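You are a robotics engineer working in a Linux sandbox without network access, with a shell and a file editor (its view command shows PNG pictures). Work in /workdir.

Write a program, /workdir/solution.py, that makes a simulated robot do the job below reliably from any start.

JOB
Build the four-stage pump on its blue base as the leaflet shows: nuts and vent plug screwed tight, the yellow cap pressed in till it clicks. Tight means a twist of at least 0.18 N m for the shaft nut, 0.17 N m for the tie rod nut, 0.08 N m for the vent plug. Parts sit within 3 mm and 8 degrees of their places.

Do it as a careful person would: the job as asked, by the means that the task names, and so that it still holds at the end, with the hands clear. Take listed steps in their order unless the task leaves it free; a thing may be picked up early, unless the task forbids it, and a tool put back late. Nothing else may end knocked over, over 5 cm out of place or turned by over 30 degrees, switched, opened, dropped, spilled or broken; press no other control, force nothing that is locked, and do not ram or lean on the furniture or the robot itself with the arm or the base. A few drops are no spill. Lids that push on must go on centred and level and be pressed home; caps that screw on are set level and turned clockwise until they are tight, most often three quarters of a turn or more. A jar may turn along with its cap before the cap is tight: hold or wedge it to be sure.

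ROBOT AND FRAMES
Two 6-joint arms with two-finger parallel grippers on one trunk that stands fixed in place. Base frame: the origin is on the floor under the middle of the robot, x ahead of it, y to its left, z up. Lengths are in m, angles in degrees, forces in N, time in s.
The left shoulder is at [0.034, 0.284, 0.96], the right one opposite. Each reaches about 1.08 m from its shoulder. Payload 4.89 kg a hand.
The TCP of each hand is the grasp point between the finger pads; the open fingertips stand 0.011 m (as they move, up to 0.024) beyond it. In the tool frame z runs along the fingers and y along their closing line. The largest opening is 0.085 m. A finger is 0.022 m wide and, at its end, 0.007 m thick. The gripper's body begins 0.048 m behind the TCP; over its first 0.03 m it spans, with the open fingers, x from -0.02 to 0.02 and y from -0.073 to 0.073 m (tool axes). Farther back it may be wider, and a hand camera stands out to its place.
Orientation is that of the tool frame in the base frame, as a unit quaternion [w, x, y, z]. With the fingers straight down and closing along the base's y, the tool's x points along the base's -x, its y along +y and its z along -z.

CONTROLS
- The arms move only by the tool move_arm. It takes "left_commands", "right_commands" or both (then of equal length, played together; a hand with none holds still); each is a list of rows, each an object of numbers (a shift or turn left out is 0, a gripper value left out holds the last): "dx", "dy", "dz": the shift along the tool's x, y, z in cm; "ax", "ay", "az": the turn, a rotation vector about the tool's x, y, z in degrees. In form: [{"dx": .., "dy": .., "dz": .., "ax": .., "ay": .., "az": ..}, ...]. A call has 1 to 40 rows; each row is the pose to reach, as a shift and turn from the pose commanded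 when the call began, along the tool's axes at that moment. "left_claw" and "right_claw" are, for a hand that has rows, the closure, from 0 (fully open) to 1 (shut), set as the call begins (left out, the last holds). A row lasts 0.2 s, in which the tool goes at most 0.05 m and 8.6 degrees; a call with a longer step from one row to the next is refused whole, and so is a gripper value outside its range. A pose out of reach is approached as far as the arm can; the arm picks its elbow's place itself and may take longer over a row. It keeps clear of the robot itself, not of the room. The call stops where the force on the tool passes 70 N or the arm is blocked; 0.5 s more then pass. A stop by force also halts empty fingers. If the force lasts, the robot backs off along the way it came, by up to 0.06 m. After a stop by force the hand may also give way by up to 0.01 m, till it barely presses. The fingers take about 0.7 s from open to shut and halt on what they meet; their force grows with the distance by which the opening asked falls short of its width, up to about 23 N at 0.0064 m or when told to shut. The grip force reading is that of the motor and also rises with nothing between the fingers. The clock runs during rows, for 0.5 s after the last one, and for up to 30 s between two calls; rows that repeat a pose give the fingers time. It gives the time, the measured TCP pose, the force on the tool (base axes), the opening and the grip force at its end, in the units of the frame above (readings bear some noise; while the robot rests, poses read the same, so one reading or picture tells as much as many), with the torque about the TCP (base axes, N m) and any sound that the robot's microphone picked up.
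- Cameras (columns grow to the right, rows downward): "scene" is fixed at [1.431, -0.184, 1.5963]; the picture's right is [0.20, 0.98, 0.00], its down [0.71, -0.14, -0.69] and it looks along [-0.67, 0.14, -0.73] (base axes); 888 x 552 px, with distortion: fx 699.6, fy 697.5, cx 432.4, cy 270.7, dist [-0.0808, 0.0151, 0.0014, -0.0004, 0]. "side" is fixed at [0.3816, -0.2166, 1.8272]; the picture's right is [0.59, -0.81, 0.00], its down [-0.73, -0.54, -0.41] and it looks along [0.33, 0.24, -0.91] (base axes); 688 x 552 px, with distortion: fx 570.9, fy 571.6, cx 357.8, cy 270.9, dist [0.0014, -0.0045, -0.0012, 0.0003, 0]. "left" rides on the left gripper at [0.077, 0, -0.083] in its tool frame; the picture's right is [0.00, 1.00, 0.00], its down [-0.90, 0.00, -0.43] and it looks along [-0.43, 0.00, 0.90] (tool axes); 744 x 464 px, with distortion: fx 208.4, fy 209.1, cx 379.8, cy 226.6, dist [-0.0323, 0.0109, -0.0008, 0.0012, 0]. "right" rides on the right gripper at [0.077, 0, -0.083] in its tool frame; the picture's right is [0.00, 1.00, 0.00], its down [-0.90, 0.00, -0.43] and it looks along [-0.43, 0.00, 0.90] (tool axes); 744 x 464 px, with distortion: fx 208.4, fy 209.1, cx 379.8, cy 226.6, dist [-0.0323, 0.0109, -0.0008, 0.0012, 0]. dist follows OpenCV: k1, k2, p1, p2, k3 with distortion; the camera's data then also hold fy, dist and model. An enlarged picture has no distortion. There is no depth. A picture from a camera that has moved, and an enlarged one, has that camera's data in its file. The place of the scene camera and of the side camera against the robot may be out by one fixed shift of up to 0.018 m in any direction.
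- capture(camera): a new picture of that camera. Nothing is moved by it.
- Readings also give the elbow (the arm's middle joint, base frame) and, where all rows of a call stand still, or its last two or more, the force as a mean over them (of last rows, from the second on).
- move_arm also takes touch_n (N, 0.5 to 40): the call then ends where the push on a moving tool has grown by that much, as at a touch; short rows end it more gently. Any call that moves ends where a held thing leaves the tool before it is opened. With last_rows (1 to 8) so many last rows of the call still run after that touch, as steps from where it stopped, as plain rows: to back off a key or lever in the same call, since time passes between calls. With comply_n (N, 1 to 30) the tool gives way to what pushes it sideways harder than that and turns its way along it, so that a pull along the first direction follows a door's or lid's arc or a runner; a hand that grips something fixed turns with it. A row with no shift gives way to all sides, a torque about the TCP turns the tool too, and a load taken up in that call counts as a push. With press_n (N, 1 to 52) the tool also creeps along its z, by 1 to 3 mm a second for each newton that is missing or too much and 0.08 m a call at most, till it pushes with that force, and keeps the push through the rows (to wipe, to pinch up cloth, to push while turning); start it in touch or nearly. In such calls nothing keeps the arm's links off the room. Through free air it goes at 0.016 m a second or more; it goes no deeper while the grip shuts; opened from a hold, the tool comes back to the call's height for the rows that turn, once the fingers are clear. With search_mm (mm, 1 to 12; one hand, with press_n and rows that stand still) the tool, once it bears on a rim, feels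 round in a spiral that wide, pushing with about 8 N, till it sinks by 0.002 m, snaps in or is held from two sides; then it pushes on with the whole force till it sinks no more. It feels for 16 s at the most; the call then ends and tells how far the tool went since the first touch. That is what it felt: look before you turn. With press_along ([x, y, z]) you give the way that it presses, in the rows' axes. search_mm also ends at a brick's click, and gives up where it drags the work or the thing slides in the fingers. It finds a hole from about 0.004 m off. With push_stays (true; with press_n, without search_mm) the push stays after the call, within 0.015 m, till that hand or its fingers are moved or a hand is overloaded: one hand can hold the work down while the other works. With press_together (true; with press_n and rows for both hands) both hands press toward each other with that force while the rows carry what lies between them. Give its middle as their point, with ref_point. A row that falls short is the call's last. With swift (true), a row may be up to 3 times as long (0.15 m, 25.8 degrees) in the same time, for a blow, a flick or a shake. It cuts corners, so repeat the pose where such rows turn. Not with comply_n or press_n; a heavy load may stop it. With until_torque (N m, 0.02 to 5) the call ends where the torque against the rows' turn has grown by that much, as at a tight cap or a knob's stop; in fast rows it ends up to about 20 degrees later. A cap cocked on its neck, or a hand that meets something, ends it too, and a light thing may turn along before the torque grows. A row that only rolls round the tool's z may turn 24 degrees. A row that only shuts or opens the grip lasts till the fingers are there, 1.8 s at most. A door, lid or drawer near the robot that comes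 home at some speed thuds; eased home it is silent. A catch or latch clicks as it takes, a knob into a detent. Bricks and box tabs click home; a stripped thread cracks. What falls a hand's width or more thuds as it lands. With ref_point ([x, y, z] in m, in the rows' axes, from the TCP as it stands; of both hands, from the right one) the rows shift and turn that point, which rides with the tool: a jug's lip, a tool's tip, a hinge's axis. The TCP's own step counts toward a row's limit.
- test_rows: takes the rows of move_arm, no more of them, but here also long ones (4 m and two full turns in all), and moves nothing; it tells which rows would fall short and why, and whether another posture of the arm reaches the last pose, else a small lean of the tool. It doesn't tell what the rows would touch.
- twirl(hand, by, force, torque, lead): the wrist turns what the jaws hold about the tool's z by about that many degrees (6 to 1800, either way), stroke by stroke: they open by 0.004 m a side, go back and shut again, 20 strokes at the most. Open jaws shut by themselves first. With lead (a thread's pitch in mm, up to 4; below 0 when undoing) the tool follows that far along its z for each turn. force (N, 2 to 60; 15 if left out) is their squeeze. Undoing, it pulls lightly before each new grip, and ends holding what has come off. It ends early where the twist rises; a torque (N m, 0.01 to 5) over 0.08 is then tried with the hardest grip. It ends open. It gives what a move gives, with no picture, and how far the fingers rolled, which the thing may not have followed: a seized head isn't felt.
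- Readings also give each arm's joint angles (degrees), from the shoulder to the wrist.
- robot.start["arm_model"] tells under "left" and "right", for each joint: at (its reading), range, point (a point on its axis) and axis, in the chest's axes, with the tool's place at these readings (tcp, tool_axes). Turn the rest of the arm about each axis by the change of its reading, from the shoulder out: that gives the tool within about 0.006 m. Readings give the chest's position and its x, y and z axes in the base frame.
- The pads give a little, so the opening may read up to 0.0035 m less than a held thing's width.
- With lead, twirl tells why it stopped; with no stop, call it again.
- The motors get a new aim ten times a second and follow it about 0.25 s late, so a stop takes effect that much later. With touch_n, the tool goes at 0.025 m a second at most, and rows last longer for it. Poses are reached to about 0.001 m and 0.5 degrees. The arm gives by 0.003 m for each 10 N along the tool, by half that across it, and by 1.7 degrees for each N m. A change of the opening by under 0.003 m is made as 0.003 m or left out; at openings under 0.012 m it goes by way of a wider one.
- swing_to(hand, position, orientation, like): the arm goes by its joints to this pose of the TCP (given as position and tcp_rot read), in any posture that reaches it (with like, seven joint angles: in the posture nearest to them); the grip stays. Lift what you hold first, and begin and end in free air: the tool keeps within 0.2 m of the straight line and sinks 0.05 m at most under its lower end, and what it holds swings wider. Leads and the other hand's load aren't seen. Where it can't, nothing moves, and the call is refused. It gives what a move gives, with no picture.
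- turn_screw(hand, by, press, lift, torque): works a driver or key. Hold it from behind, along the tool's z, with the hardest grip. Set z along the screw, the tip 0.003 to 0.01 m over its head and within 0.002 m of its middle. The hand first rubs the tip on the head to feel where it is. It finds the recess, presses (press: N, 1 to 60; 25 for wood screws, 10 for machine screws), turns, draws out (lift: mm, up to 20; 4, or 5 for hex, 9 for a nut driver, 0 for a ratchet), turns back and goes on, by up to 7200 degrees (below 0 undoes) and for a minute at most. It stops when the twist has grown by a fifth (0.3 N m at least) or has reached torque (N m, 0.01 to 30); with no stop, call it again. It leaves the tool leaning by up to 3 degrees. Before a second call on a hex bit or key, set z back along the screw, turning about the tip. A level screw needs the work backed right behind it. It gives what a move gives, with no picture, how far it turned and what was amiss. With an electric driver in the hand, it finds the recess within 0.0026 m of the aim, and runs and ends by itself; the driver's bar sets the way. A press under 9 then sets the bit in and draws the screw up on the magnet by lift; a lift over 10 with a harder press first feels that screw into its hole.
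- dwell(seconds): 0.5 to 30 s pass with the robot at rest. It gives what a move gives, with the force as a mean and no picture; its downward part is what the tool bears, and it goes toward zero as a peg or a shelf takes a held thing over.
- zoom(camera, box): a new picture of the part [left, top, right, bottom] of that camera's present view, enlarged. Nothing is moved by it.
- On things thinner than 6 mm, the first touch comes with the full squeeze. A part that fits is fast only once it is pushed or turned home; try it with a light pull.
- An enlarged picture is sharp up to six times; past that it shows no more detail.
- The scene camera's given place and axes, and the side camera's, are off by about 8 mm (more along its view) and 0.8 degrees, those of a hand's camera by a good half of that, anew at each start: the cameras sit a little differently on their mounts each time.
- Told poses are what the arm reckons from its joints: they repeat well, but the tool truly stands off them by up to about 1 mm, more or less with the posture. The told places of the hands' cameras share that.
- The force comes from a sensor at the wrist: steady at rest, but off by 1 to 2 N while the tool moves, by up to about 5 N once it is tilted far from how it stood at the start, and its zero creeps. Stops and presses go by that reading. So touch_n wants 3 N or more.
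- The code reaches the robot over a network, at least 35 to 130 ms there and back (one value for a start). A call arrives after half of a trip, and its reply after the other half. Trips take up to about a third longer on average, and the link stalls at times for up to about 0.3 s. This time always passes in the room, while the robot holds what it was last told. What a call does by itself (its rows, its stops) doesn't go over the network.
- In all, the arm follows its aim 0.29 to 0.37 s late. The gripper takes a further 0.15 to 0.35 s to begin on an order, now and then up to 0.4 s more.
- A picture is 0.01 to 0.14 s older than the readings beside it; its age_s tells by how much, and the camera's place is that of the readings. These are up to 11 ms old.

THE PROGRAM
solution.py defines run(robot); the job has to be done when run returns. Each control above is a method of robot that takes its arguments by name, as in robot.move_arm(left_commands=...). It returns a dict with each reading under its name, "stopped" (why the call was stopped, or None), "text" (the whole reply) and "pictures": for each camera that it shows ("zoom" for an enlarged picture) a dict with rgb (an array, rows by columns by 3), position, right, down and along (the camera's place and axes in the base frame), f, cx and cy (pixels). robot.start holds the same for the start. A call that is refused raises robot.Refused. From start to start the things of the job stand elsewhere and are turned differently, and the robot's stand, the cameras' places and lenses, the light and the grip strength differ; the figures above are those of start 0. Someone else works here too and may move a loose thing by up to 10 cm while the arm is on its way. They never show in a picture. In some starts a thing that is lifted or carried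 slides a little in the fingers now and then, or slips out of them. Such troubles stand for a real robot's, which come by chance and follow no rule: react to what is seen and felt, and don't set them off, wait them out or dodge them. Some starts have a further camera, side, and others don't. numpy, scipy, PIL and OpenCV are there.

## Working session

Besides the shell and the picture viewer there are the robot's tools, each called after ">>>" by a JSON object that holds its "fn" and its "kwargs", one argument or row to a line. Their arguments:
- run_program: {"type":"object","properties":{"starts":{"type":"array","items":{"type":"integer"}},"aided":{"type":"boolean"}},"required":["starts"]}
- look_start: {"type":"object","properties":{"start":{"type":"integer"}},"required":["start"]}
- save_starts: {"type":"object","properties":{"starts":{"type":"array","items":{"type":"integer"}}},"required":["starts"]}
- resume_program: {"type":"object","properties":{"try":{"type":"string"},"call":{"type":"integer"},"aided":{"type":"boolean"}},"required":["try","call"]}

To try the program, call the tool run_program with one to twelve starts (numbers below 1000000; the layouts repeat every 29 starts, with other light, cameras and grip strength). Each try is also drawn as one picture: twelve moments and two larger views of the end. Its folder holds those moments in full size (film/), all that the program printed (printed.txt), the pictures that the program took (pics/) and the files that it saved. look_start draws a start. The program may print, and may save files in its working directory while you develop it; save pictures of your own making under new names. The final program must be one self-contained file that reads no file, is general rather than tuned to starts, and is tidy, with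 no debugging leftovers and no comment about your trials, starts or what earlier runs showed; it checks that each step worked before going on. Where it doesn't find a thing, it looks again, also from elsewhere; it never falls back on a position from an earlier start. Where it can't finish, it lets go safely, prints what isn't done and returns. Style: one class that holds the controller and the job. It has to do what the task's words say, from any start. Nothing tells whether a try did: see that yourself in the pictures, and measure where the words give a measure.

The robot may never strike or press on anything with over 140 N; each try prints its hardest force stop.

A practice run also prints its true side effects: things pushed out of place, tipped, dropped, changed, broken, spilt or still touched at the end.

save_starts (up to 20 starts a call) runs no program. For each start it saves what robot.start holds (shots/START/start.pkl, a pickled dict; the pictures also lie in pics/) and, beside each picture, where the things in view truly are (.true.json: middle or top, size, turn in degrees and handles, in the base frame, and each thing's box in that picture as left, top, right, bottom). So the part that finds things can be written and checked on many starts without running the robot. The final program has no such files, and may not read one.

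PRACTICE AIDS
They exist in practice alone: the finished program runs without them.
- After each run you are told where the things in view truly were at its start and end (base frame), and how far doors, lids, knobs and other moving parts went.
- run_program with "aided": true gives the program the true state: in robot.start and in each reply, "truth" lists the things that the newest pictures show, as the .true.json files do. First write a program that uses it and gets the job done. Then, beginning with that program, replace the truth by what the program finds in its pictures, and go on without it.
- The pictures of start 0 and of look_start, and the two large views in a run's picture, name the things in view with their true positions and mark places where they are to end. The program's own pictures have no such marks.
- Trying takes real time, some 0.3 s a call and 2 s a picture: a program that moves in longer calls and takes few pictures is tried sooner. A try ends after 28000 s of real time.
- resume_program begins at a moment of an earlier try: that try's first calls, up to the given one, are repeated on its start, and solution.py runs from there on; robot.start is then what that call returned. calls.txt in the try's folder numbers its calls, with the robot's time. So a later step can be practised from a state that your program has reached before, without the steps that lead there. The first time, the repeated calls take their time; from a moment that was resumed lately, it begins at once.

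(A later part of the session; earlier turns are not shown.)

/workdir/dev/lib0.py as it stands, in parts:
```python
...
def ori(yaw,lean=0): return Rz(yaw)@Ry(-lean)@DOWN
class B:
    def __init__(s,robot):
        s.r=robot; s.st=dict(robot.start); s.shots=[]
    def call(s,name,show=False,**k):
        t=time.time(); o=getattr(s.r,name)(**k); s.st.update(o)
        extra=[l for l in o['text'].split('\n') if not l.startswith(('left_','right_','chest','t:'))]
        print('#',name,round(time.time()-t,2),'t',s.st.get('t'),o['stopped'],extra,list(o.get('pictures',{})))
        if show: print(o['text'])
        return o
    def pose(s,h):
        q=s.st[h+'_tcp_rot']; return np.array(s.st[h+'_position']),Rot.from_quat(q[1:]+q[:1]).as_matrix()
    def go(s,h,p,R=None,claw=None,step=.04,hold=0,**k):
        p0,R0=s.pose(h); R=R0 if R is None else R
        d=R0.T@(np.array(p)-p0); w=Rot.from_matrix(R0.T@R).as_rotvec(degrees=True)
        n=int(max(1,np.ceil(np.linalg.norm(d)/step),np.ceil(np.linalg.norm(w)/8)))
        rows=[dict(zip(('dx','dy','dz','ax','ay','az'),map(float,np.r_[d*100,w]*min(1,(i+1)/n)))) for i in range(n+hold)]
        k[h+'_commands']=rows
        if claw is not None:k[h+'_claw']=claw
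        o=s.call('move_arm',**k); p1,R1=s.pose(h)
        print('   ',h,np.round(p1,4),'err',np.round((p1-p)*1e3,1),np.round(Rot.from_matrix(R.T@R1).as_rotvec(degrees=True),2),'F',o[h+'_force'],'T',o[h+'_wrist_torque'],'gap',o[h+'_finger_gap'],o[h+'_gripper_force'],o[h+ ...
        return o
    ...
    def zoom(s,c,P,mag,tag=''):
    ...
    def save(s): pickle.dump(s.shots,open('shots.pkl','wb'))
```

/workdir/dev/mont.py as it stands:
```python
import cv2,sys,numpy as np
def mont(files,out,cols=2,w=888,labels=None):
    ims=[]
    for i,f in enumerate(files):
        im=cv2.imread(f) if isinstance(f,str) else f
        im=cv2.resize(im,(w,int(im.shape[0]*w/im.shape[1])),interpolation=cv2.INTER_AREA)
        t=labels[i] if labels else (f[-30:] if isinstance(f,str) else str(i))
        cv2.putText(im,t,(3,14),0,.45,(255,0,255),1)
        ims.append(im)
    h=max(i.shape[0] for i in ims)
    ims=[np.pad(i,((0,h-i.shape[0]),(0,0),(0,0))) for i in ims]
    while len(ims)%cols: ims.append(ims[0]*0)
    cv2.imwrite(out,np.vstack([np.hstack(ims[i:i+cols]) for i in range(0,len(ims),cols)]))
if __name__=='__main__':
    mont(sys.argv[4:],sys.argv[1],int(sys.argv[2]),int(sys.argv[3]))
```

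View /tmp/a.png

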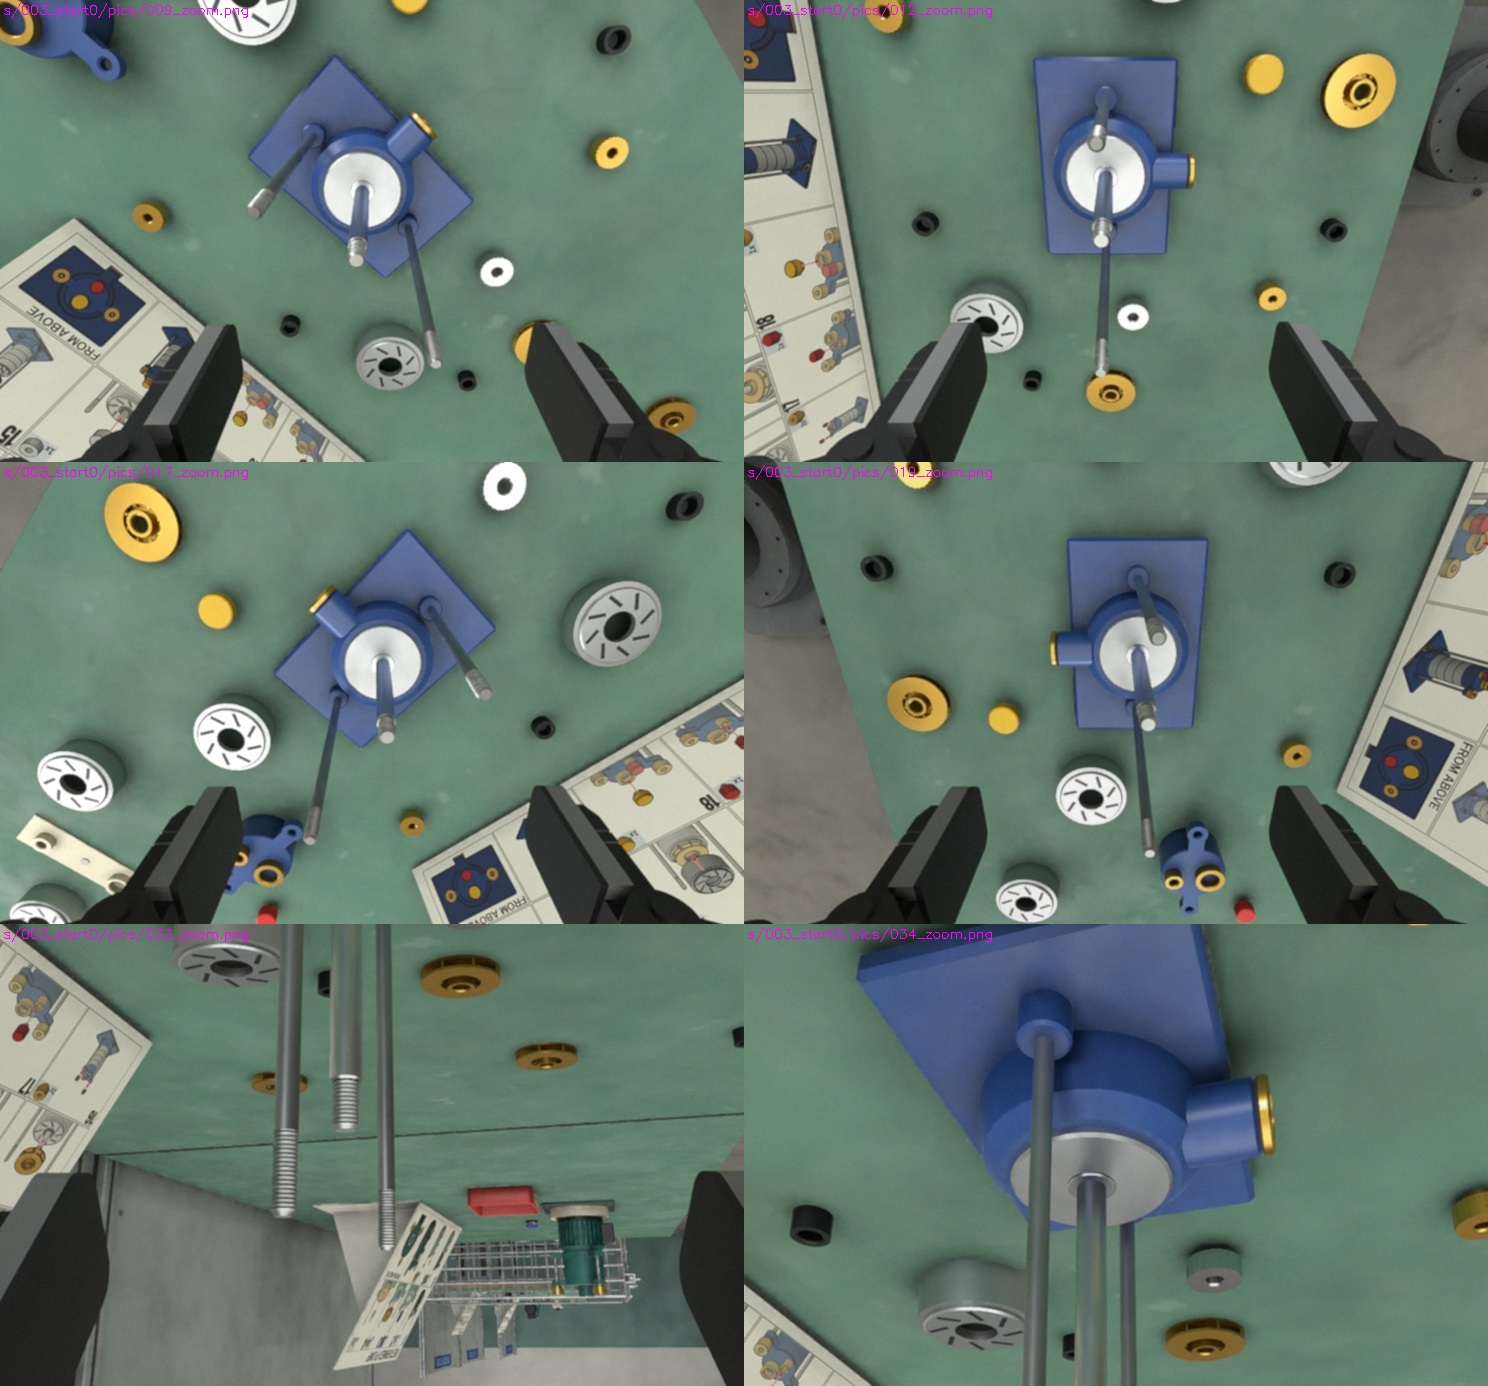

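```bash
cd /workdir; cat > dev/ba0.py <<'E'
import json,numpy as np
from scipy.optimize import least_squares
from scipy.spatial.transform import Rotation as Rot
k=1/1.1935
obs={23:dict(S=(370,295),R=(299,343),L=(441,340),D=(370,161)),
24:dict(S=(366,217),Sh=(367,168),R=(205,319),Rt=(210,252),L=(529,317),Lt=(523,250)),
27:dict(S=(362,295),R=(296,335),L=(413,344),D=(363,158)),
28:dict(S=(348,210),Sh=(349,159),R=(199,303),Rt=(203,226),L=(464,321),Lt=(462,261)),
25:dict(D=(366,278),c1=(133,108),c2=(597,110),c3=(543,280),c4=(192,281),nut=(181,382)),
29:dict(D=(351,267),c2=(587,212),c4=(103,177),sn=(624,303)),
5:dict(S=(439*k,326*k),R=(293*k,368*k),L=(583*k,368*k),D=(441*k,240*k),nut=(314*k,404*k),sn=(660*k,190*k)),
9:dict(S=(356,260),R=(254,213),L=(436,364),D=(362,190),nut=(147,218),sn=(497,272),n2=(612,153),c1=(335,57),c4=(249,157),c2=(472,202),c3=(385,277)),
12:dict(S=(358,241),R=(353,145),L=(357,375),D=(361,176),sn=(389,317),n2=(529,299),c4=(291,59),c1=(433,60),c2=(421,253),c3=(306,253)),
17:dict(S=(387,275),L=(486,232),R=(309,379),D=(383,201),sn=(505,25),nut=(412,364)),
19:dict(S=(404,262),L=(415,176),R=(406,391),D=(394,190),nut=(554,294)),
33:dict(S=(345,205),Sh=(346,153),R=(284,292),Rt=(286,205),L=(388,326),Lt=(388,266)),
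34:dict(D=(347,259),c4=(113,52),sn=(471,356))}
cams={i:json.load(open(f'runs/003_start0/pics/{i:03d}_zoom.json')) for i in obs}
names=sorted({n for o in obs.values() for n in o})
def res(x):
    r=[]
    for i,o in obs.items():
        c=cams[i];R=np.array([c['right'],c['down'],c['along']]).T;p=c['position']+R@x[:3];R=R@Rot.from_rotvec(x[3:6]).as_matrix()
        for n,uv in o.items():
            j=names.index(n);q=R.T@(x[6+3*j:9+3*j]-p);r+=[c['f']*q[0]/q[2]+c['cx']-uv[0],c['f']*q[1]/q[2]+c['cy']-uv[1]]
    return np.array(r)
s=least_squares(res,np.r_[np.zeros(6),[.82,-.04,.8]*len(names)],loss='soft_l1')
print(s.x[:3]*1e3,np.degrees(s.x[3:6]),res(s.x).std())
for j,n in enumerate(names):print(n,np.round(s.x[6+3*j:9+3*j],4))
print(cams[24])
E
python3 dev/ba0.py
```

```text
[ -1.65454963   1.75540301 -10.26505765] [ 0.08945861 -0.22975586  0.33632007] 0.9318455880388343
D [ 0.8362 -0.0508  0.7779]
L [ 0.836  -0.0018  0.9163]
Lt [ 0.8354 -0.0024  0.8966]
R [ 0.8355 -0.0991  0.9165]
Rt [ 0.8358 -0.0989  0.8964]
S [ 0.8358 -0.0508  0.8856]
Sh [ 0.836  -0.0504  0.8696]
c1 [ 0.7881 -0.1238  0.7457]
c2 [0.7886 0.023  0.7474]
c3 [0.8846 0.0228 0.7486]
c4 [ 0.8838 -0.1244  0.7484]
n2 [0.6937 0.0638 0.7535]
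nut [ 0.9776 -0.1518  0.7511]
sn [0.814  0.0837 0.7514]
{'position': [0.5912, -0.0449, 0.9347], 'right': [-0.0006, 1.0, 0.0007], 'down': [0.3406, -0.0005, 0.9403], 'along': [0.9403, 0.0007, -0.3406], 'f': 822.3, 'cx': 375.9, 'cy': 101.2, 'age_s': 0.047}
```

```bash
cd /workdir; sed -i 's/^    return np.array(r)/    for n,P in dict(nut=(.971,-.147,.754),n2=(.696,.062,.754),sn=(.813,.08,.754)).items(): j=names.index(n); r+=list((x[6+3*j:9+3*j]-P)*2000)\n    return np.array(r)/' dev/ba0.py; python3 dev/ba0.py
```

```text
[-1.91812504  1.00690416 -2.53564399] [ 0.11744567 -0.13442232  0.30569322] 0.9655779604223566
D [ 0.8358 -0.0506  0.7791]
L [ 0.8355 -0.0031  0.9135]
Lt [ 0.835  -0.0035  0.8944]
R [ 0.8352 -0.0974  0.9138]
Rt [ 0.8356 -0.0973  0.8942]
S [ 0.8354 -0.0505  0.8838]
Sh [ 0.8356 -0.0501  0.8682]
c1 [ 0.7892 -0.1214  0.7479]
c2 [0.7895 0.0211 0.7495]
c3 [0.8825 0.0209 0.7507]
c4 [ 0.8821 -0.1219  0.7504]
n2 [0.6964 0.0618 0.7538]
nut [ 0.9715 -0.1475  0.7542]
sn [0.8139 0.0797 0.7537]
{'position': [0.5912, -0.0449, 0.9347], 'right': [-0.0006, 1.0, 0.0007], 'down': [0.3406, -0.0005, 0.9403], 'along': [0.9403, 0.0007, -0.3406], 'f': 822.3, 'cx': 375.9, 'cy': 101.2, 'age_s': 0.047}
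```

```bash
cd /workdir; python3 - <<'E'
s=open('dev/lib0.py').read()
s=s.replace("p0,R0=s.pose(h); R=R0","p0,R0=s.cmd.get(h) or s.pose(h); R=R0")
s=s.replace("s.shots=[]","s.shots=[]; s.cmd={}")
s=s.replace("; p1,R1=s.pose(h)","; p1,R1=s.pose(h); s.cmd[h]=None if (o['stopped'] or 'press_n' in k) else (np.array(p),R)")
s=s.replace("'chest','t:')","'chest','t:','right joints','left joints')")
s=s.replace(",o[h+'_joint angles'])",")")
open('dev/lib0.py','w').write(s)
E
cat dev/lib0.py > solution.py; cat >> solution.py <<'E'
def run(robot):
    b=B(robot); h='right'; C=np.array([.8355,-.0505,.74]); Z=np.array([0,0,1.])
    P=np.array([.70,-.15,.9])
    b.go(h,P,ori(0))
    for d in ([0,0,0],[.0003,0,0],[.0006,0,0],[.0016,0,0],[.0016,.003,0],[.0016,.003,.01],[.0016,.003,.04],[0,0,0],[0,0,0]): b.go(h,P+d)
    b.go(h,P,hold=5)
    # fingertip length by touch
    T=np.array([.68,-.2,.74])
    for c in (.8,.45,.3):
        b.go(h,T+.035*Z,claw=c,hold=2); b.go(h,T+.01*Z,touch_n=3,step=.001); b.call('dwell',seconds=.5); print(b.st[h+'_position'],b.st[h+'_force']); b.go(h,T+.04*Z)
    for xy,w,gz,yaw in (((.661,-.101),.047,.021,0),((.654,.002),.017,.027,0),((.798,-.182),.06,.028,45)):
        p=np.r_[xy,.74]; op=max(0,1-(w+.016)/.085)
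        b.go(h,p+.22*Z,ori(yaw),claw=op); b.go(h,p+.06*Z); b.zoom(h,p,3,'above')
        b.go(h,p+gz*Z,step=.02); b.zoom(h,p,3,'at'); b.go(h,p+gz*Z,claw=1,hold=2); b.zoom(h,p+.005*Z,3,'closed')
        b.go(h,p+.22*Z); b.go(h,C+.22*Z,ori(90)); b.go(h,C+(.149+gz)*Z); b.zoom(h,C+.145*Z,3,'over'); b.zoom('scene',C+.13*Z,5)
        b.go(h,C+(.115+gz)*Z,touch_n=5,step=.003); b.zoom('scene',C+.13*Z,5)
        b.go(h,C+.085*Z,touch_n=5,step=.004); b.zoom('scene',C+.13*Z,4)
        b.go(h,b.pose(h)[0],claw=op,hold=2); b.zoom(h,C+.05*Z,2,'released'); b.go(h,C+.22*Z); b.zoom('scene',C+.08*Z,6); b.zoom(h,C+.06*Z,5,'after')
    b.save()
E
```

```text
(no output)
```

>>> {"fn": "run_program", "kwargs": {
  "starts": [0]
}}

```text
start 0: the program ran to its end; ended at 103 s after 86 calls; force stops 0; side effects: none; picture: runs/004_start0/film.png
truly, at the start (base frame, m): stage impeller middle [0.661, -0.101, 0.745], turned -108.0 degrees; stage sleeve middle [0.908, 0.159, 0.745], turned -70.0 degrees; stage chamber middle [0.798, -0.182, 0.752], turned 69.0 degrees; stage impeller middle [1.017, 0.356, 0.745], turned 145.0 degrees; stage sleeve middle [0.654, 0.332, 0.745], turned 100.0 degrees; stage chamber middle [0.787, -0.491, 0.752], turned 110.0 degrees; stage impeller middle [0.833, 0.173, 0.745], turned 55.0 degrees; stage sleeve middle [0.654, 0.002, 0.745], turned -180.0 degrees; stage chamber middle [0.936, 0.081, 0.752], turned 22.0 degrees; stage impeller middle [0.795, 0.344, 0.745], turned 91.0 degrees; stage sleeve middle [0.978, -0.003, 0.745], turned 28.0 degrees; stage chamber middle [0.73, -0.308, 0.752], turned 79.0 degrees; discharge head middle [0.89, -0.264, 0.76], turned -90.0 degrees; shaft nut middle [0.813, 0.08, 0.747],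 turned -132.0 degrees; tie rod nut middle [0.971, -0.147, 0.747], turned -135.0 degrees; tie rod nut middle [0.696, 0.062, 0.747], turned -53.0 degrees
truly, at the end (base frame, m): stage impeller middle [0.835, -0.05, 0.787], turned -17.0 degrees; stage sleeve middle [0.908, 0.159, 0.745], turned -70.0 degrees; stage chamber middle [0.835, -0.05, 0.79], turned 114.0 degrees; stage impeller middle [1.017, 0.356, 0.745], turned 145.0 degrees; stage sleeve middle [0.654, 0.332, 0.745], turned 100.0 degrees; stage chamber middle [0.787, -0.491, 0.752], turned 110.0 degrees; stage impeller middle [0.833, 0.173, 0.745], turned 55.0 degrees; stage sleeve middle [0.835, -0.05, 0.798], turned -89.0 degrees; stage chamber middle [0.936, 0.081, 0.752], turned 22.0 degrees; stage impeller middle [0.795, 0.344, 0.745], turned 91.0 degrees; stage sleeve middle [0.978, -0.003, 0.745], turned 28.0 degrees; stage chamber middle [0.73, -0.308, 0.752], turned 79.0 degrees; discharge head middle [0.89, -0.264, 0.76], turned -90.0 degrees; shaft nut middle [0.813, 0.08, 0.747], turned -132.0 degrees; tie rod nut middle [0.971, -0.147, 0.747], turned -135.0 degrees; tie rod nut middle [0.696, 0.062, 0.747], turned -53.0 degrees
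 -0.1825  0.7678] err [-0.5 -0.5 -0.2] [-0.04  0.11 -0.03] F [-0.1, -0.4, 0.7] T [0.05, -0.02, 0.01] gap 0.0764 0.1
# zoom 0.55 t 86.1 None ['2.94 times; it has an f, cx and cy of its own'] ['zoom']
# move_arm 1.37 t 87.9 None [] []
    right [ 0.7976 -0.1825  0.7681] err [-0.4 -0.5  0.1] [0.21 0.09 0.23] F [-0.4, 0.4, -0.2] T [-0.07, -0.08, 0.03] gap 0.0601 22.7
# zoom 0.6 t 87.9 None ['2.94 times; it has an f, cx and cy of its own'] ['zoom']
# move_arm 1.78 t 89.7 None [] []
    right [ 0.798  -0.1822  0.9603] err [ 0.  -0.2  0.3] [0.06 0.15 0.23] F [0.0, -0.1, -2.0] T [-0.02, 0.0, -0.01] gap 0.0601 22.7
# move_arm 2.45 t 91.6 None [] []
    right [ 0.8357 -0.0502  0.96  ] err [0.2 0.3 0. ] [-0.08  0.24  0.32] F [-0.5, -0.2, -1.2] T [0.03, -0.07, 0.01] gap 0.0601 22.3
# move_arm 1.19 t 92.7 None [] []
    right [ 0.8355 -0.0502  0.9175] err [0.  0.3 0.5] [0.   0.16 0.4 ] F [-0.7, 0.1, -1.4] T [-0.01, -0.11, 0.04] gap 0.0601 22.8
# zoom 0.62 t 92.7 None ['2.94 times; it has an f, cx and cy of its own'] ['zoom']
# zoom 0.69 t 92.7 None ['4.92 times; it has an f, cx and cy of its own'] ['zoom']
# move_arm 2.92 t 95.9 None [] []
    right [ 0.8358 -0.0501  0.8832] err [0.3 0.4 0.2] [-0.08  0.24  0.4 ] F [-0.4, 0.2, -1.0] T [-0.03, -0.06, 0.04] gap 0.0601 23.1
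# zoom 1.11 t 95.9 None ['4.92 times; it has an f, cx and cy of its own'] ['zoom']
# move_arm 4.32 t 99.6 stopped in row 15 (right hand): the force on the tool changed by as much as was asked; the commanded pose now lies on the row's line, as far along as the tool got ["stopped in row 15 (right hand): the force on the tool changed by as much as was asked; the commanded pose now lies on the row's line, as far along as the tool got"] []
    right [ 0.836  -0.0505  0.8358] err [ 0.5  0.  10.8] [0.   0.16 0.4 ] F [-0.2, -0.2, -0.7] T [-0.01, 0.0, 0.01] gap 0.0601 22.6
# zoom 0.79 t 99.6 None ['3.95 times; it has an f, cx and cy of its own'] ['zoom']
# move_arm 1.54 t 101.4 None [] []
    right [ 0.836  -0.0505  0.8358] err [0. 0. 0.] [0. 0. 0.] F [-0.1, 0.4, -0.6] T [-0.07, -0.01, 0.01] gap 0.0764 0.0
# zoom 0.87 t 101.4 None ['1.95 times; it has an f, cx and cy of its own'] ['zoom']
# move_arm 0.82 t 102.9 None [] []
    right [ 0.835  -0.0505  0.9596] err [-0.5  0.  -0.4] [0. 0. 0.] F [-0.3, 0.1, -1.1] T [-0.02, -0.04, 0.02] gap 0.0764 0.1
# zoom 0.69 t 102.9 None ['5.93 times; it has an f, cx and cy of its own'] ['zoom']
# zoom 0.52 t 102.9 None ['4.94 times; it has an f, cx and cy of its own'] ['zoom']
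```

```bash
cd /workdir; d=$(ls -d runs/* | tail -1); grep -v -e zoom -e 'None \[\] \[\]' $d/printed.txt; ls $d/pics | grep -v json | tr '\n' ' '
```

```text
    right [ 0.6997 -0.1498  0.8998] err [-0.3  0.2 -0.2] [0.11 0.   0.  ] F [0.1, 0.0, -0.7] T [-0.02, 0.0, 0.02] gap 0.0853 0.1
    right [ 0.6995 -0.15    0.8997] err [-0.5  0.  -0.3] [ 0.   -0.11  0.  ] F [0.3, 0.1, 0.2] T [-0.03, 0.04, 0.01] gap 0.0853 0.1
    right [ 0.7008 -0.1504  0.8999] err [ 0.5 -0.4 -0.1] [ 0.   -0.11  0.  ] F [-0.3, 0.0, -0.5] T [-0.02, -0.04, 0.02] gap 0.0853 0.2
    right [ 0.7007 -0.1504  0.8998] err [ 0.1 -0.4 -0.2] [ 0.   -0.11  0.  ] F [0.1, -0.2, -0.2] T [0.0, 0.02, 0.01] gap 0.0853 0.0
    right [ 0.7015 -0.1507  0.8999] err [-0.1 -0.7 -0.1] [ 0.   -0.11  0.  ] F [0.1, -0.4, -0.6] T [0.04, 0.0, 0.02] gap 0.0853 0.1
    right [ 0.7012 -0.1469  0.8999] err [-0.4  0.1 -0.1] [ 0.   -0.11  0.  ] F [0.0, -0.3, -0.5] T [0.03, -0.01, 0.01] gap 0.0853 0.0
    right [ 0.7011 -0.1472  0.9095] err [-0.5 -0.2 -0.5] [ 0.   -0.11  0.  ] F [0.2, -0.2, -1.6] T [0.02, 0.02, 0.01] gap 0.0853 0.0
    right [ 0.7013 -0.1473  0.9404] err [-0.3 -0.3  0.4] [ 0.   -0.11  0.  ] F [0.1, 0.1, -0.7] T [-0.02, 0.02, -0.01] gap 0.0853 0.0
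    right [ 0.6999 -0.1498  0.9001] err [-0.1  0.2  0.1] [0. 0. 0.] F [0.2, -0.2, -0.1] T [0.03, 0.03, 0.04] gap 0.0853 0.1
    right [ 0.7    -0.1498  0.9003] err [0.  0.2 0.3] [ 0.   -0.11  0.  ] F [0.1, -0.5, -0.1] T [0.07, 0.01, 0.03] gap 0.0853 0.2
    right [ 0.7    -0.1498  0.9003] err [0.  0.2 0.3] [ 0.   -0.11  0.  ] F [0.1, -0.7, -0.1] T [0.1, 0.02, 0.03] gap 0.0853 0.0
    right [ 0.6799 -0.2003  0.7751] err [-0.1 -0.3  0.1] [-0.11  0.11  0.  ] F [-0.5, -0.3, -0.4] T [0.04, -0.09, 0.02] gap 0.0164 0.2
# move_arm 1.59 t 17.3 stopped in row 13 (right hand): the force on the tool changed by as much as was asked; the commanded pose now lies on the row's line, as far along as the tool got ["stopped in row 13 (right hand): the force on the tool changed by as much as was asked; the commanded pose now lies on the row's line, as far along as the tool got"] []
    right [ 0.6797 -0.2     0.7642] err [-0.3  0.  14.2] [-0.11  0.11  0.  ] F [-0.3, -0.2, 0.4] T [0.0, -0.05, 0.02] gap 0.0164 0.0
[0.6798, -0.2, 0.7642] [-0.2, -0.2, -0.3]
    right [ 0.6797 -0.2     0.7804] err [-0.3  0.   0.4] [0. 0. 0.] F [-0.4, -0.7, -1.1] T [0.09, -0.04, 0.0] gap 0.0164 0.2
    right [ 0.68   -0.1999  0.7751] err [0.  0.1 0.1] [0. 0. 0.] F [-0.2, -0.5, 0.1] T [0.06, -0.03, 0.02] gap 0.0463 0.1
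# move_arm 1.83 t 24.5 stopped in row 16 (right hand): the force on the tool changed by as much as was asked; the commanded pose now lies on the row's line, as far along as the tool got ["stopped in row 16 (right hand): the force on the tool changed by as much as was asked; the commanded pose now lies on the row's line, as far along as the tool got"] []
    right [ 0.6802 -0.1998  0.7616] err [ 0.2  0.2 11.6] [ 0.11 -0.    0.  ] F [0.2, -0.3, 0.9] T [0.01, 0.03, 0.04] gap 0.0468 0.3
[0.6802, -0.1998, 0.7616] [0.2, -0.4, 0.8]
    right [ 0.6798 -0.1999  0.7802] err [-0.2  0.1  0.2] [ 0.   -0.11 -0.  ] F [-0.3, -0.3, -1.2] T [0.03, -0.04, -0.02] gap 0.0463 0.0
    right [ 0.68   -0.1997  0.7749] err [ 0.   0.3 -0.1] [ 0.   -0.11 -0.  ] F [0.0, -0.3, -0.3] T [0.04, -0.01, 0.03] gap 0.0596 0.0
# move_arm 2.23 t 32.1 stopped in row 19 (right hand): the force on the tool changed by as much as was asked; the commanded pose now lies on the row's line, as far along as the tool got ["stopped in row 19 (right hand): the force on the tool changed by as much as was asked; the commanded pose now lies on the row's line, as far along as the tool got"] []
    right [ 0.6799 -0.2     0.759 ] err [-0.1  0.   9. ] [ 0.   -0.11 -0.  ] F [0.1, -0.2, 0.1] T [0.04, 0.03, 0.01] gap 0.0596 0.1
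[0.68, -0.2, 0.7591] [0.1, -0.1, -0.2]
    right [ 0.6798 -0.2     0.78  ] err [-0.2  0.   0. ] [0. 0. 0.] F [-0.1, 0.7, -0.4] T [-0.11, -0.01, 0.01] gap 0.0596 0.0
    right [ 0.6603 -0.1008  0.9603] err [-0.7  0.2  0.3] [0. 0. 0.] F [0.4, -0.4, -0.6] T [0.06, 0.05, 0.0] gap 0.0636 0.1
    right [ 0.6607 -0.1013  0.7999] err [-0.3 -0.3 -0.1] [-0.11  0.11  0.  ] F [0.3, 0.4, 0.2] T [-0.08, 0.02, 0.03] gap 0.0636 0.1
    right [ 0.6611 -0.101   0.7609] err [ 0.1  0.  -0.1] [-0.11  0.    0.  ] F [-0.1, 0.0, -0.3] T [-0.02, -0.02, 0.03] gap 0.0636 0.1
    right [ 0.6611 -0.1013  0.7617] err [ 0.1 -0.3  0.7] [-0.11  0.    0.  ] F [0.1, -0.5, 2.6] T [0.04, 0.06, 0.03] gap 0.0468 22.7
    right [ 0.6609 -0.1011  0.96  ] err [-0.1 -0.1  0. ] [0. 0. 0.] F [-0.1, 0.4, -1.6] T [-0.07, -0.01, 0.02] gap 0.0468 23.0
    right [ 0.8351 -0.0505  0.9595] err [-0.4  0.  -0.5] [-0.08  0.24 -0.  ] F [-0.4, -0.1, -0.7] T [-0.01, -0.05, 0.02] gap 0.0468 22.6
    right [ 0.8352 -0.0507  0.9099] err [-0.3 -0.2 -0.1] [0.   0.32 0.16] F [-0.3, 0.4, -0.6] T [-0.07, -0.04, 0.02] gap 0.0468 22.8
    right [ 0.8351 -0.0502  0.8756] err [-0.4  0.3 -0.4] [-0.08  0.24  0.16] F [-0.2, -0.1, -1.3] T [0.02, -0.03, 0.03] gap 0.0468 22.8
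# move_arm 2.6 t 53.4 stopped in row 12 (right hand): the force on the tool changed by as much as was asked; the commanded pose now lies on the row's line, as far along as the tool got ["stopped in row 12 (right hand): the force on the tool changed by as much as was asked; the commanded pose now lies on the row's line, as far along as the tool got"] []
    right [ 0.8357 -0.05    0.8358] err [ 0.2  0.5 10.8] [0.   0.16 0.16] F [-2.1, -0.8, 0.1] T [0.05, -0.13, 0.02] gap 0.0468 22.7
    right [ 0.8357 -0.05    0.8358] err [0. 0. 0.] [0. 0. 0.] F [0.0, -0.3, -0.5] T [0.03, 0.0, 0.02] gap 0.0629 0.0
    right [ 0.8356 -0.0511  0.9598] err [ 0.1 -0.6 -0.2] [0. 0. 0.] F [0.1, -0.5, -0.8] T [0.07, 0.0, 0.01] gap 0.0629 0.1
    right [6.538e-01 7.000e-04 9.603e-01] err [-0.2 -1.3  0.3] [-0.11  0.23 -0.11] F [0.5, 0.3, -0.5] T [-0.03, 0.06, 0.02] gap 0.0328 0.1
    right [0.6534 0.0012 0.8005] err [-0.6 -0.8  0.5] [-0.11  0.34 -0.34] F [-0.4, 0.1, -0.8] T [-0.02, -0.07, 0.02] gap 0.0328 0.1
    right [0.6534 0.0008 0.7672] err [-0.6 -1.2  0.2] [-0.11  0.34 -0.23] F [0.5, 0.0, -0.2] T [0.0, 0.08, 0.03] gap 0.0328 0.0
    right [0.6533 0.0008 0.7674] err [-0.7 -1.2  0.4] [ 0.   -0.23 -0.23] F [-0.4, 0.0, -0.1] T [-0.01, -0.04, 0.02] gap 0.0168 22.1
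    right [6.541e-01 4.000e-04 9.604e-01] err [ 0.1 -1.6  0.4] [ 0.11 -0.11 -0.23] F [0.3, 0.0, -0.9] T [-0.02, 0.04, 0.0] gap 0.0168 22.6
    right [ 0.8355 -0.0519  0.9597] err [ 0.  -1.4 -0.3] [-0.   -0.16  0.16] F [-0.5, -0.1, -0.2] T [0.0, -0.06, 0.02] gap 0.0168 22.8
    right [ 0.8355 -0.0514  0.9156] err [ 0.  -0.9 -0.4] [-0.   -0.16 -0.32] F [0.4, 0.0, -0.2] T [0.0, 0.05, 0.03] gap 0.0168 22.4
    right [ 0.8356 -0.0513  0.8817] err [ 0.1 -0.8 -0.3] [-0.08 -0.08 -0.32] F [-0.2, 0.0, -0.1] T [-0.02, -0.04, 0.02] gap 0.0168 22.9
# move_arm 3.9 t 77.7 stopped in row 15 (right hand): the force on the tool changed by as much as was asked; the commanded pose now lies on the row's line, as far along as the tool got ["stopped in row 15 (right hand): the force on the tool changed by as much as was asked; the commanded pose now lies on the row's line, as far along as the tool got"] []
    right [ 0.8353 -0.051   0.8356] err [-0.2 -0.5 10.6] [-0.   -0.16 -0.32] F [0.0, -0.1, -0.2] T [0.01, 0.0, 0.03] gap 0.0168 23.5
    right [ 0.8354 -0.0509  0.8356] err [0.1 0.1 0. ] [0. 0. 0.] F [-0.1, -0.3, -0.1] T [0.05, -0.02, 0.03] gap 0.0332 0.1
    right [ 0.8356 -0.0507  0.9599] err [ 0.1 -0.2 -0.1] [0. 0. 0.] F [-0.4, 0.1, -0.2] T [-0.05, -0.05, 0.01] gap 0.0332 0.0
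    right [ 0.7977 -0.1821  0.9602] err [-0.3 -0.1  0.2] [ 0.11  0.04 -0.03] F [-0.6, 0.2, -0.5] T [-0.03, -0.11, 0.03] gap 0.0764 0.1
    right [ 0.7975 -0.1825  0.8006] err [-0.5 -0.5  0.6] [ 0.11  0.04 -0.03] F [0.6, -0.7, -0.3] T [0.09, 0.07, 0.01] gap 0.0764 0.0
    right [ 0.7975 -0.1825  0.7678] err [-0.5 -0.5 -0.2] [-0.04  0.11 -0.03] F [-0.1, -0.4, 0.7] T [0.05, -0.02, 0.01] gap 0.0764 0.1
    right [ 0.7976 -0.1825  0.7681] err [-0.4 -0.5  0.1] [0.21 0.09 0.23] F [-0.4, 0.4, -0.2] T [-0.07, -0.08, 0.03] gap 0.0601 22.7
    right [ 0.798  -0.1822  0.9603] err [ 0.  -0.2  0.3] [0.06 0.15 0.23] F [0.0, -0.1, -2.0] T [-0.02, 0.0, -0.01] gap 0.0601 22.7
    right [ 0.8357 -0.0502  0.96  ] err [0.2 0.3 0. ] [-0.08  0.24  0.32] F [-0.5, -0.2, -1.2] T [0.03, -0.07, 0.01] gap 0.0601 22.3
    right [ 0.8355 -0.0502  0.9175] err [0.  0.3 0.5] [0.   0.16 0.4 ] F [-0.7, 0.1, -1.4] T [-0.01, -0.11, 0.04] gap 0.0601 22.8
    right [ 0.8358 -0.0501  0.8832] err [0.3 0.4 0.2] [-0.08  0.24  0.4 ] F [-0.4, 0.2, -1.0] T [-0.03, -0.06, 0.04] gap 0.0601 23.1
# move_arm 4.32 t 99.6 stopped in row 15 (right hand): the force on the tool changed by as much as was asked; the commanded pose now lies on the row's line, as far along as the tool got ["stopped in row 15 (right hand): the force on the tool changed by as much as was asked; the commanded pose now lies on the row's line, as far along as the tool got"] []
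    right [ 0.836  -0.0505  0.8358] err [ 0.5  0.  10.8] [0.   0.16 0.4 ] F [-0.2, -0.2, -0.7] T [-0.01, 0.0, 0.01] gap 0.0601 22.6
    right [ 0.836  -0.0505  0.8358] err [0. 0. 0.] [0. 0. 0.] F [-0.1, 0.4, -0.6] T [-0.07, -0.01, 0.01] gap 0.0764 0.0
    right [ 0.835  -0.0505  0.9596] err [-0.5  0.  -0.4] [0. 0. 0.] F [-0.3, 0.1, -1.1] T [-0.02, -0.04, 0.02] gap 0.0764 0.1
000_left.png 000_right.png 000_scene.png 000_side.png 032_zoom.png 034_zoom.png 036_zoom.png 041_zoom.png 042_zoom.png 045_zoom.png 047_zoom.png 050_zoom.png 052_zoom.png 053_zoom.png 057_zoom.png 059_zoom.png 061_zoom.png 066_zoom.png 067_zoom.png 069_zoom.png 072_zoom.png 074_zoom.png 076_zoom.png 077_zoom.png 081_zoom.png 083_zoom.png 085_zoom.png 090_zoom.png 091_zoom.png 094_zoom.png 096_zoom.png 099_zoom.png 101_zoom.png 102_zoom.png 
```

```bash
cd /workdir; d=runs/004_start0/pics; python3 dev/mont.py /tmp/a.png 3 640 $d/{032,041,052,057,066,076,081,090,101}_zoom.png
```

```text
(no output)
```

View /tmp/a.png

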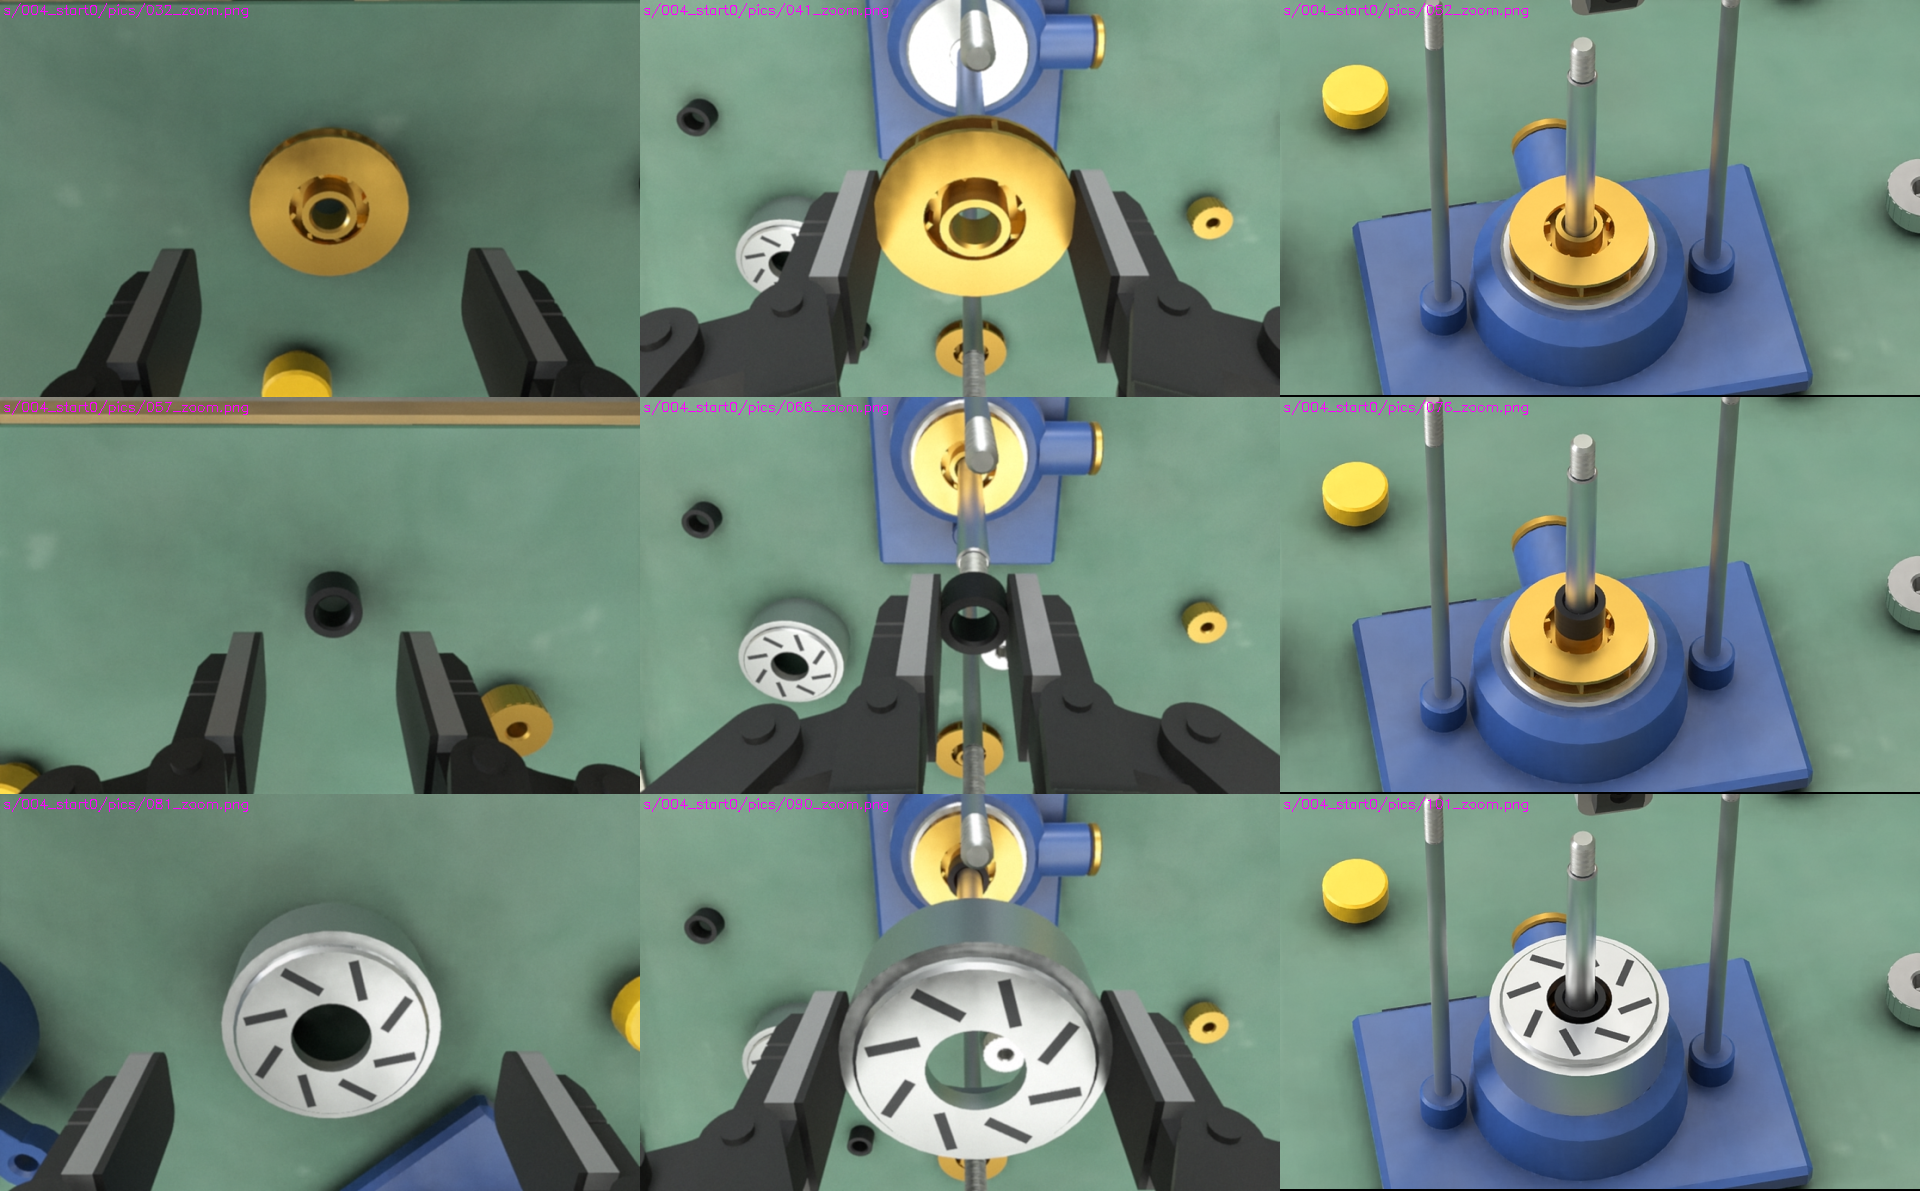

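```bash
cd /workdir; python3 - <<'E'
s=open('dev/ba0.py').read()
s=s.replace("cams={","obs[12]['cap']=(520,75);obs[17]['cap']=(216,151);obs[19]['cap']=(260,258);obs[23]['cap']=(250,16);obs[19]['plug']=(501,452);obs[23]['plug']=(112,206);obs[5]['plug']=(46*k,385*k);obs[5]['vent']=(88*k,296*k);obs[5]['port']=(106*k,341*k);obs[19]['vent']=(429,421);obs[19]['port']=(467,419);obs[23]['vent']=(125,190);obs[23]['port']=(150,205);obs[17]['port']=(268,414);obs[5]['e1']=(184*k,315*k);obs[5]['e2']=(39*k,315*k);obs[9]['e1']=(104,65);obs[19]['e1']=(453,373);obs[19]['e2']=(444,445);obs[23]['e1']=(191,189);obs[23]['e2']=(91,189);obs[27]['e1']=(86,86)\ncams={")
open('dev/ba0.py','w').write(s)
E
python3 dev/ba0.py
```

```text
[-2.03208051  0.90969873 -2.4573584 ] [ 0.09102006 -0.09249025  0.29309975] 0.9329487502273486
D [ 0.8358 -0.0505  0.7792]
L [ 0.8355 -0.0031  0.9135]
Lt [ 0.8349 -0.0035  0.8944]
R [ 0.8352 -0.0974  0.9137]
Rt [ 0.8356 -0.0972  0.8942]
S [ 0.8354 -0.0505  0.8838]
Sh [ 0.8355 -0.05    0.8683]
c1 [ 0.7892 -0.1213  0.7481]
c2 [0.7894 0.0211 0.7496]
c3 [0.8824 0.021  0.7509]
c4 [ 0.8821 -0.1218  0.7505]
cap [ 0.7306 -0.1128  0.7535]
e1 [ 0.8912 -0.218   0.7697]
e2 [ 0.8889 -0.31    0.7695]
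n2 [0.6964 0.0618 0.7538]
nut [ 0.9716 -0.1474  0.7542]
plug [ 0.9523 -0.3377  0.7562]
port [ 0.9042 -0.2646  0.7789]
sn [0.8138 0.0798 0.7538]
vent [ 0.8703 -0.2642  0.7812]
{'position': [0.5912, -0.0449, 0.9347], 'right': [-0.0006, 1.0, 0.0007], 'down': [0.3406, -0.0005, 0.9403], 'along': [0.9403, 0.0007, -0.3406], 'f': 822.3, 'cx': 375.9, 'cy': 101.2, 'age_s': 0.047}
```

```bash
cd /workdir; python3 - <<'E'
s=open('dev/lib0.py').read()
s=s.replace("s.cmd[h]=None if (o['stopped'] or 'press_n' in k) else (np.array(p),R)","s.cmd[h]=(np.r_[p[0],p[1],p1[2]],R) if (o['stopped'] or 'press_n' in k) else (np.array(p),R)")
s=s.replace("o['stopped'],extra,","extra,")
open('dev/lib0.py','w').write(s)
E
cat > dev/exp1.py <<'E'
Z=np.array([0,0,1.]); C=np.array([.8354,-.0503,.74])
def tipL(w): return np.interp(w,[0,.016,.047,.06,.085],[.0244,.0242,.0216,.019,.011])
def opn(w): return max(0,1-(w+.016)/.085)
def gp(p,w,tz,yaw,lean):
    R=ori(yaw,lean); x=min(.008,.011*lean/30)
    return p+Z*(tz+(.011-x)*np.sin(np.radians(lean)))-R@[x,0,tipL(w)],R
def pick(b,h,xy,w,tz,yaw=0,lean=0,up=.21):
    p=np.r_[xy,.74]; g,R=gp(p,w,tz,yaw,lean); sh=np.array([.06,.42 if h=='left' else -.42,0]); r=(g-sh)*[1,1,0]
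    hi=sh+r*min(1,.85/np.linalg.norm(r))+(.74+up)*Z
    b.go(h,hi,R,claw=opn(w)); b.go(h,g+.04*Z); b.zoom(h,p,4,'above'); b.go(h,g,step=.02); b.go(h,g,claw=1,hold=2); b.zoom(h,p+.005*Z,3,'closed'); b.go(h,g+.04*Z); b.go(h,hi)
def put(b,h,xy,w,tz,yaw=0,lean=0):
    p=np.r_[xy,.74]; g,R=gp(p,w,tz,yaw,lean)
    b.go(h,g+.19*Z,R); b.go(h,g+.01*Z); b.go(h,g-.003*Z,touch_n=3,step=.002); b.go(h,b.cmd[h][0],claw=opn(w),hold=2); b.go(h,g+.2*Z)
def relay(b,h,xy,w,tz,yaw=0,lean=0):
    S=(.70,-.02); pick(b,h,xy,w,tz,yaw,lean); put(b,h,S,w,tz,0,lean)
    if h=='left': b.go(h,[.65,.35,.96],ori(0))
    return S
def stage(b,w,tz,seat):
    h='right'; gz=tz+tipL(w)
    b.go(h,C+.215*Z,ori(90)); b.go(h,C+(.149+gz)*Z)
    b.go(h,C+max(.098,seat+gz-.003)*Z,touch_n=6,step=.004)
    b.go(h,b.cmd[h][0],claw=opn(w),hold=2); b.go(h,C+.215*Z); b.zoom(h,C+seat*Z,4,'after')
def run(robot):
    b=B(robot); b.go('left',[.65,.35,.96],ori(0))
    imp=[('',(.661,-.101),0,0),('left',(.833,.173),0,0),('left',(.795,.344),0,0),('left',(1.017,.356),0,30)]
    slv=[('',(.654,.002),0,0),('left',(.654,.332),0,0),('left',(.908,.159),0,0),('right',(.978,-.003),25,24)]
    chm=[('',(.798,-.182),45,0),('',(.73,-.308),0,0),('',(.787,-.491),90,0),('left',(.936,.081),-20,8)]
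    for i in range(4):
        for (h,xy,yaw,lean),w,tz,seat in ((imp[i],.047,.0008,.041),(slv[i],.017,.002,.052),(chm[i],.06,.010,.037)):
            print('PART',i,w)
            if h: xy=relay(b,h,xy,w,tz,yaw,lean); yaw=90
            pick(b,'right',xy,w,tz,yaw); stage(b,w,tz,seat+.022*i)
    print('NUT'); h='right'
    xy=relay(b,'left',(.813,.08),.026,.002,-90); pick(b,h,xy,.026,.003,90); gz=.003+tipL(.026)
    b.go(h,C+.215*Z,ori(90)); b.go(h,C+(.149+gz)*Z); b.zoom(h,C+.15*Z,4,'nut'); b.zoom('scene',C+.14*Z,6)
    b.go(h,C+(.125+gz)*Z,touch_n=4,step=.002); b.zoom('scene',C+.14*Z,6)
    b.save()
    b.call('twirl',hand=h,by=720,lead=1.25,torque=.22,show=True);b.zoom('scene',C+.14*Z,6)
E
cat dev/lib0.py dev/exp1.py > solution.py
```

```text
(no output)
```

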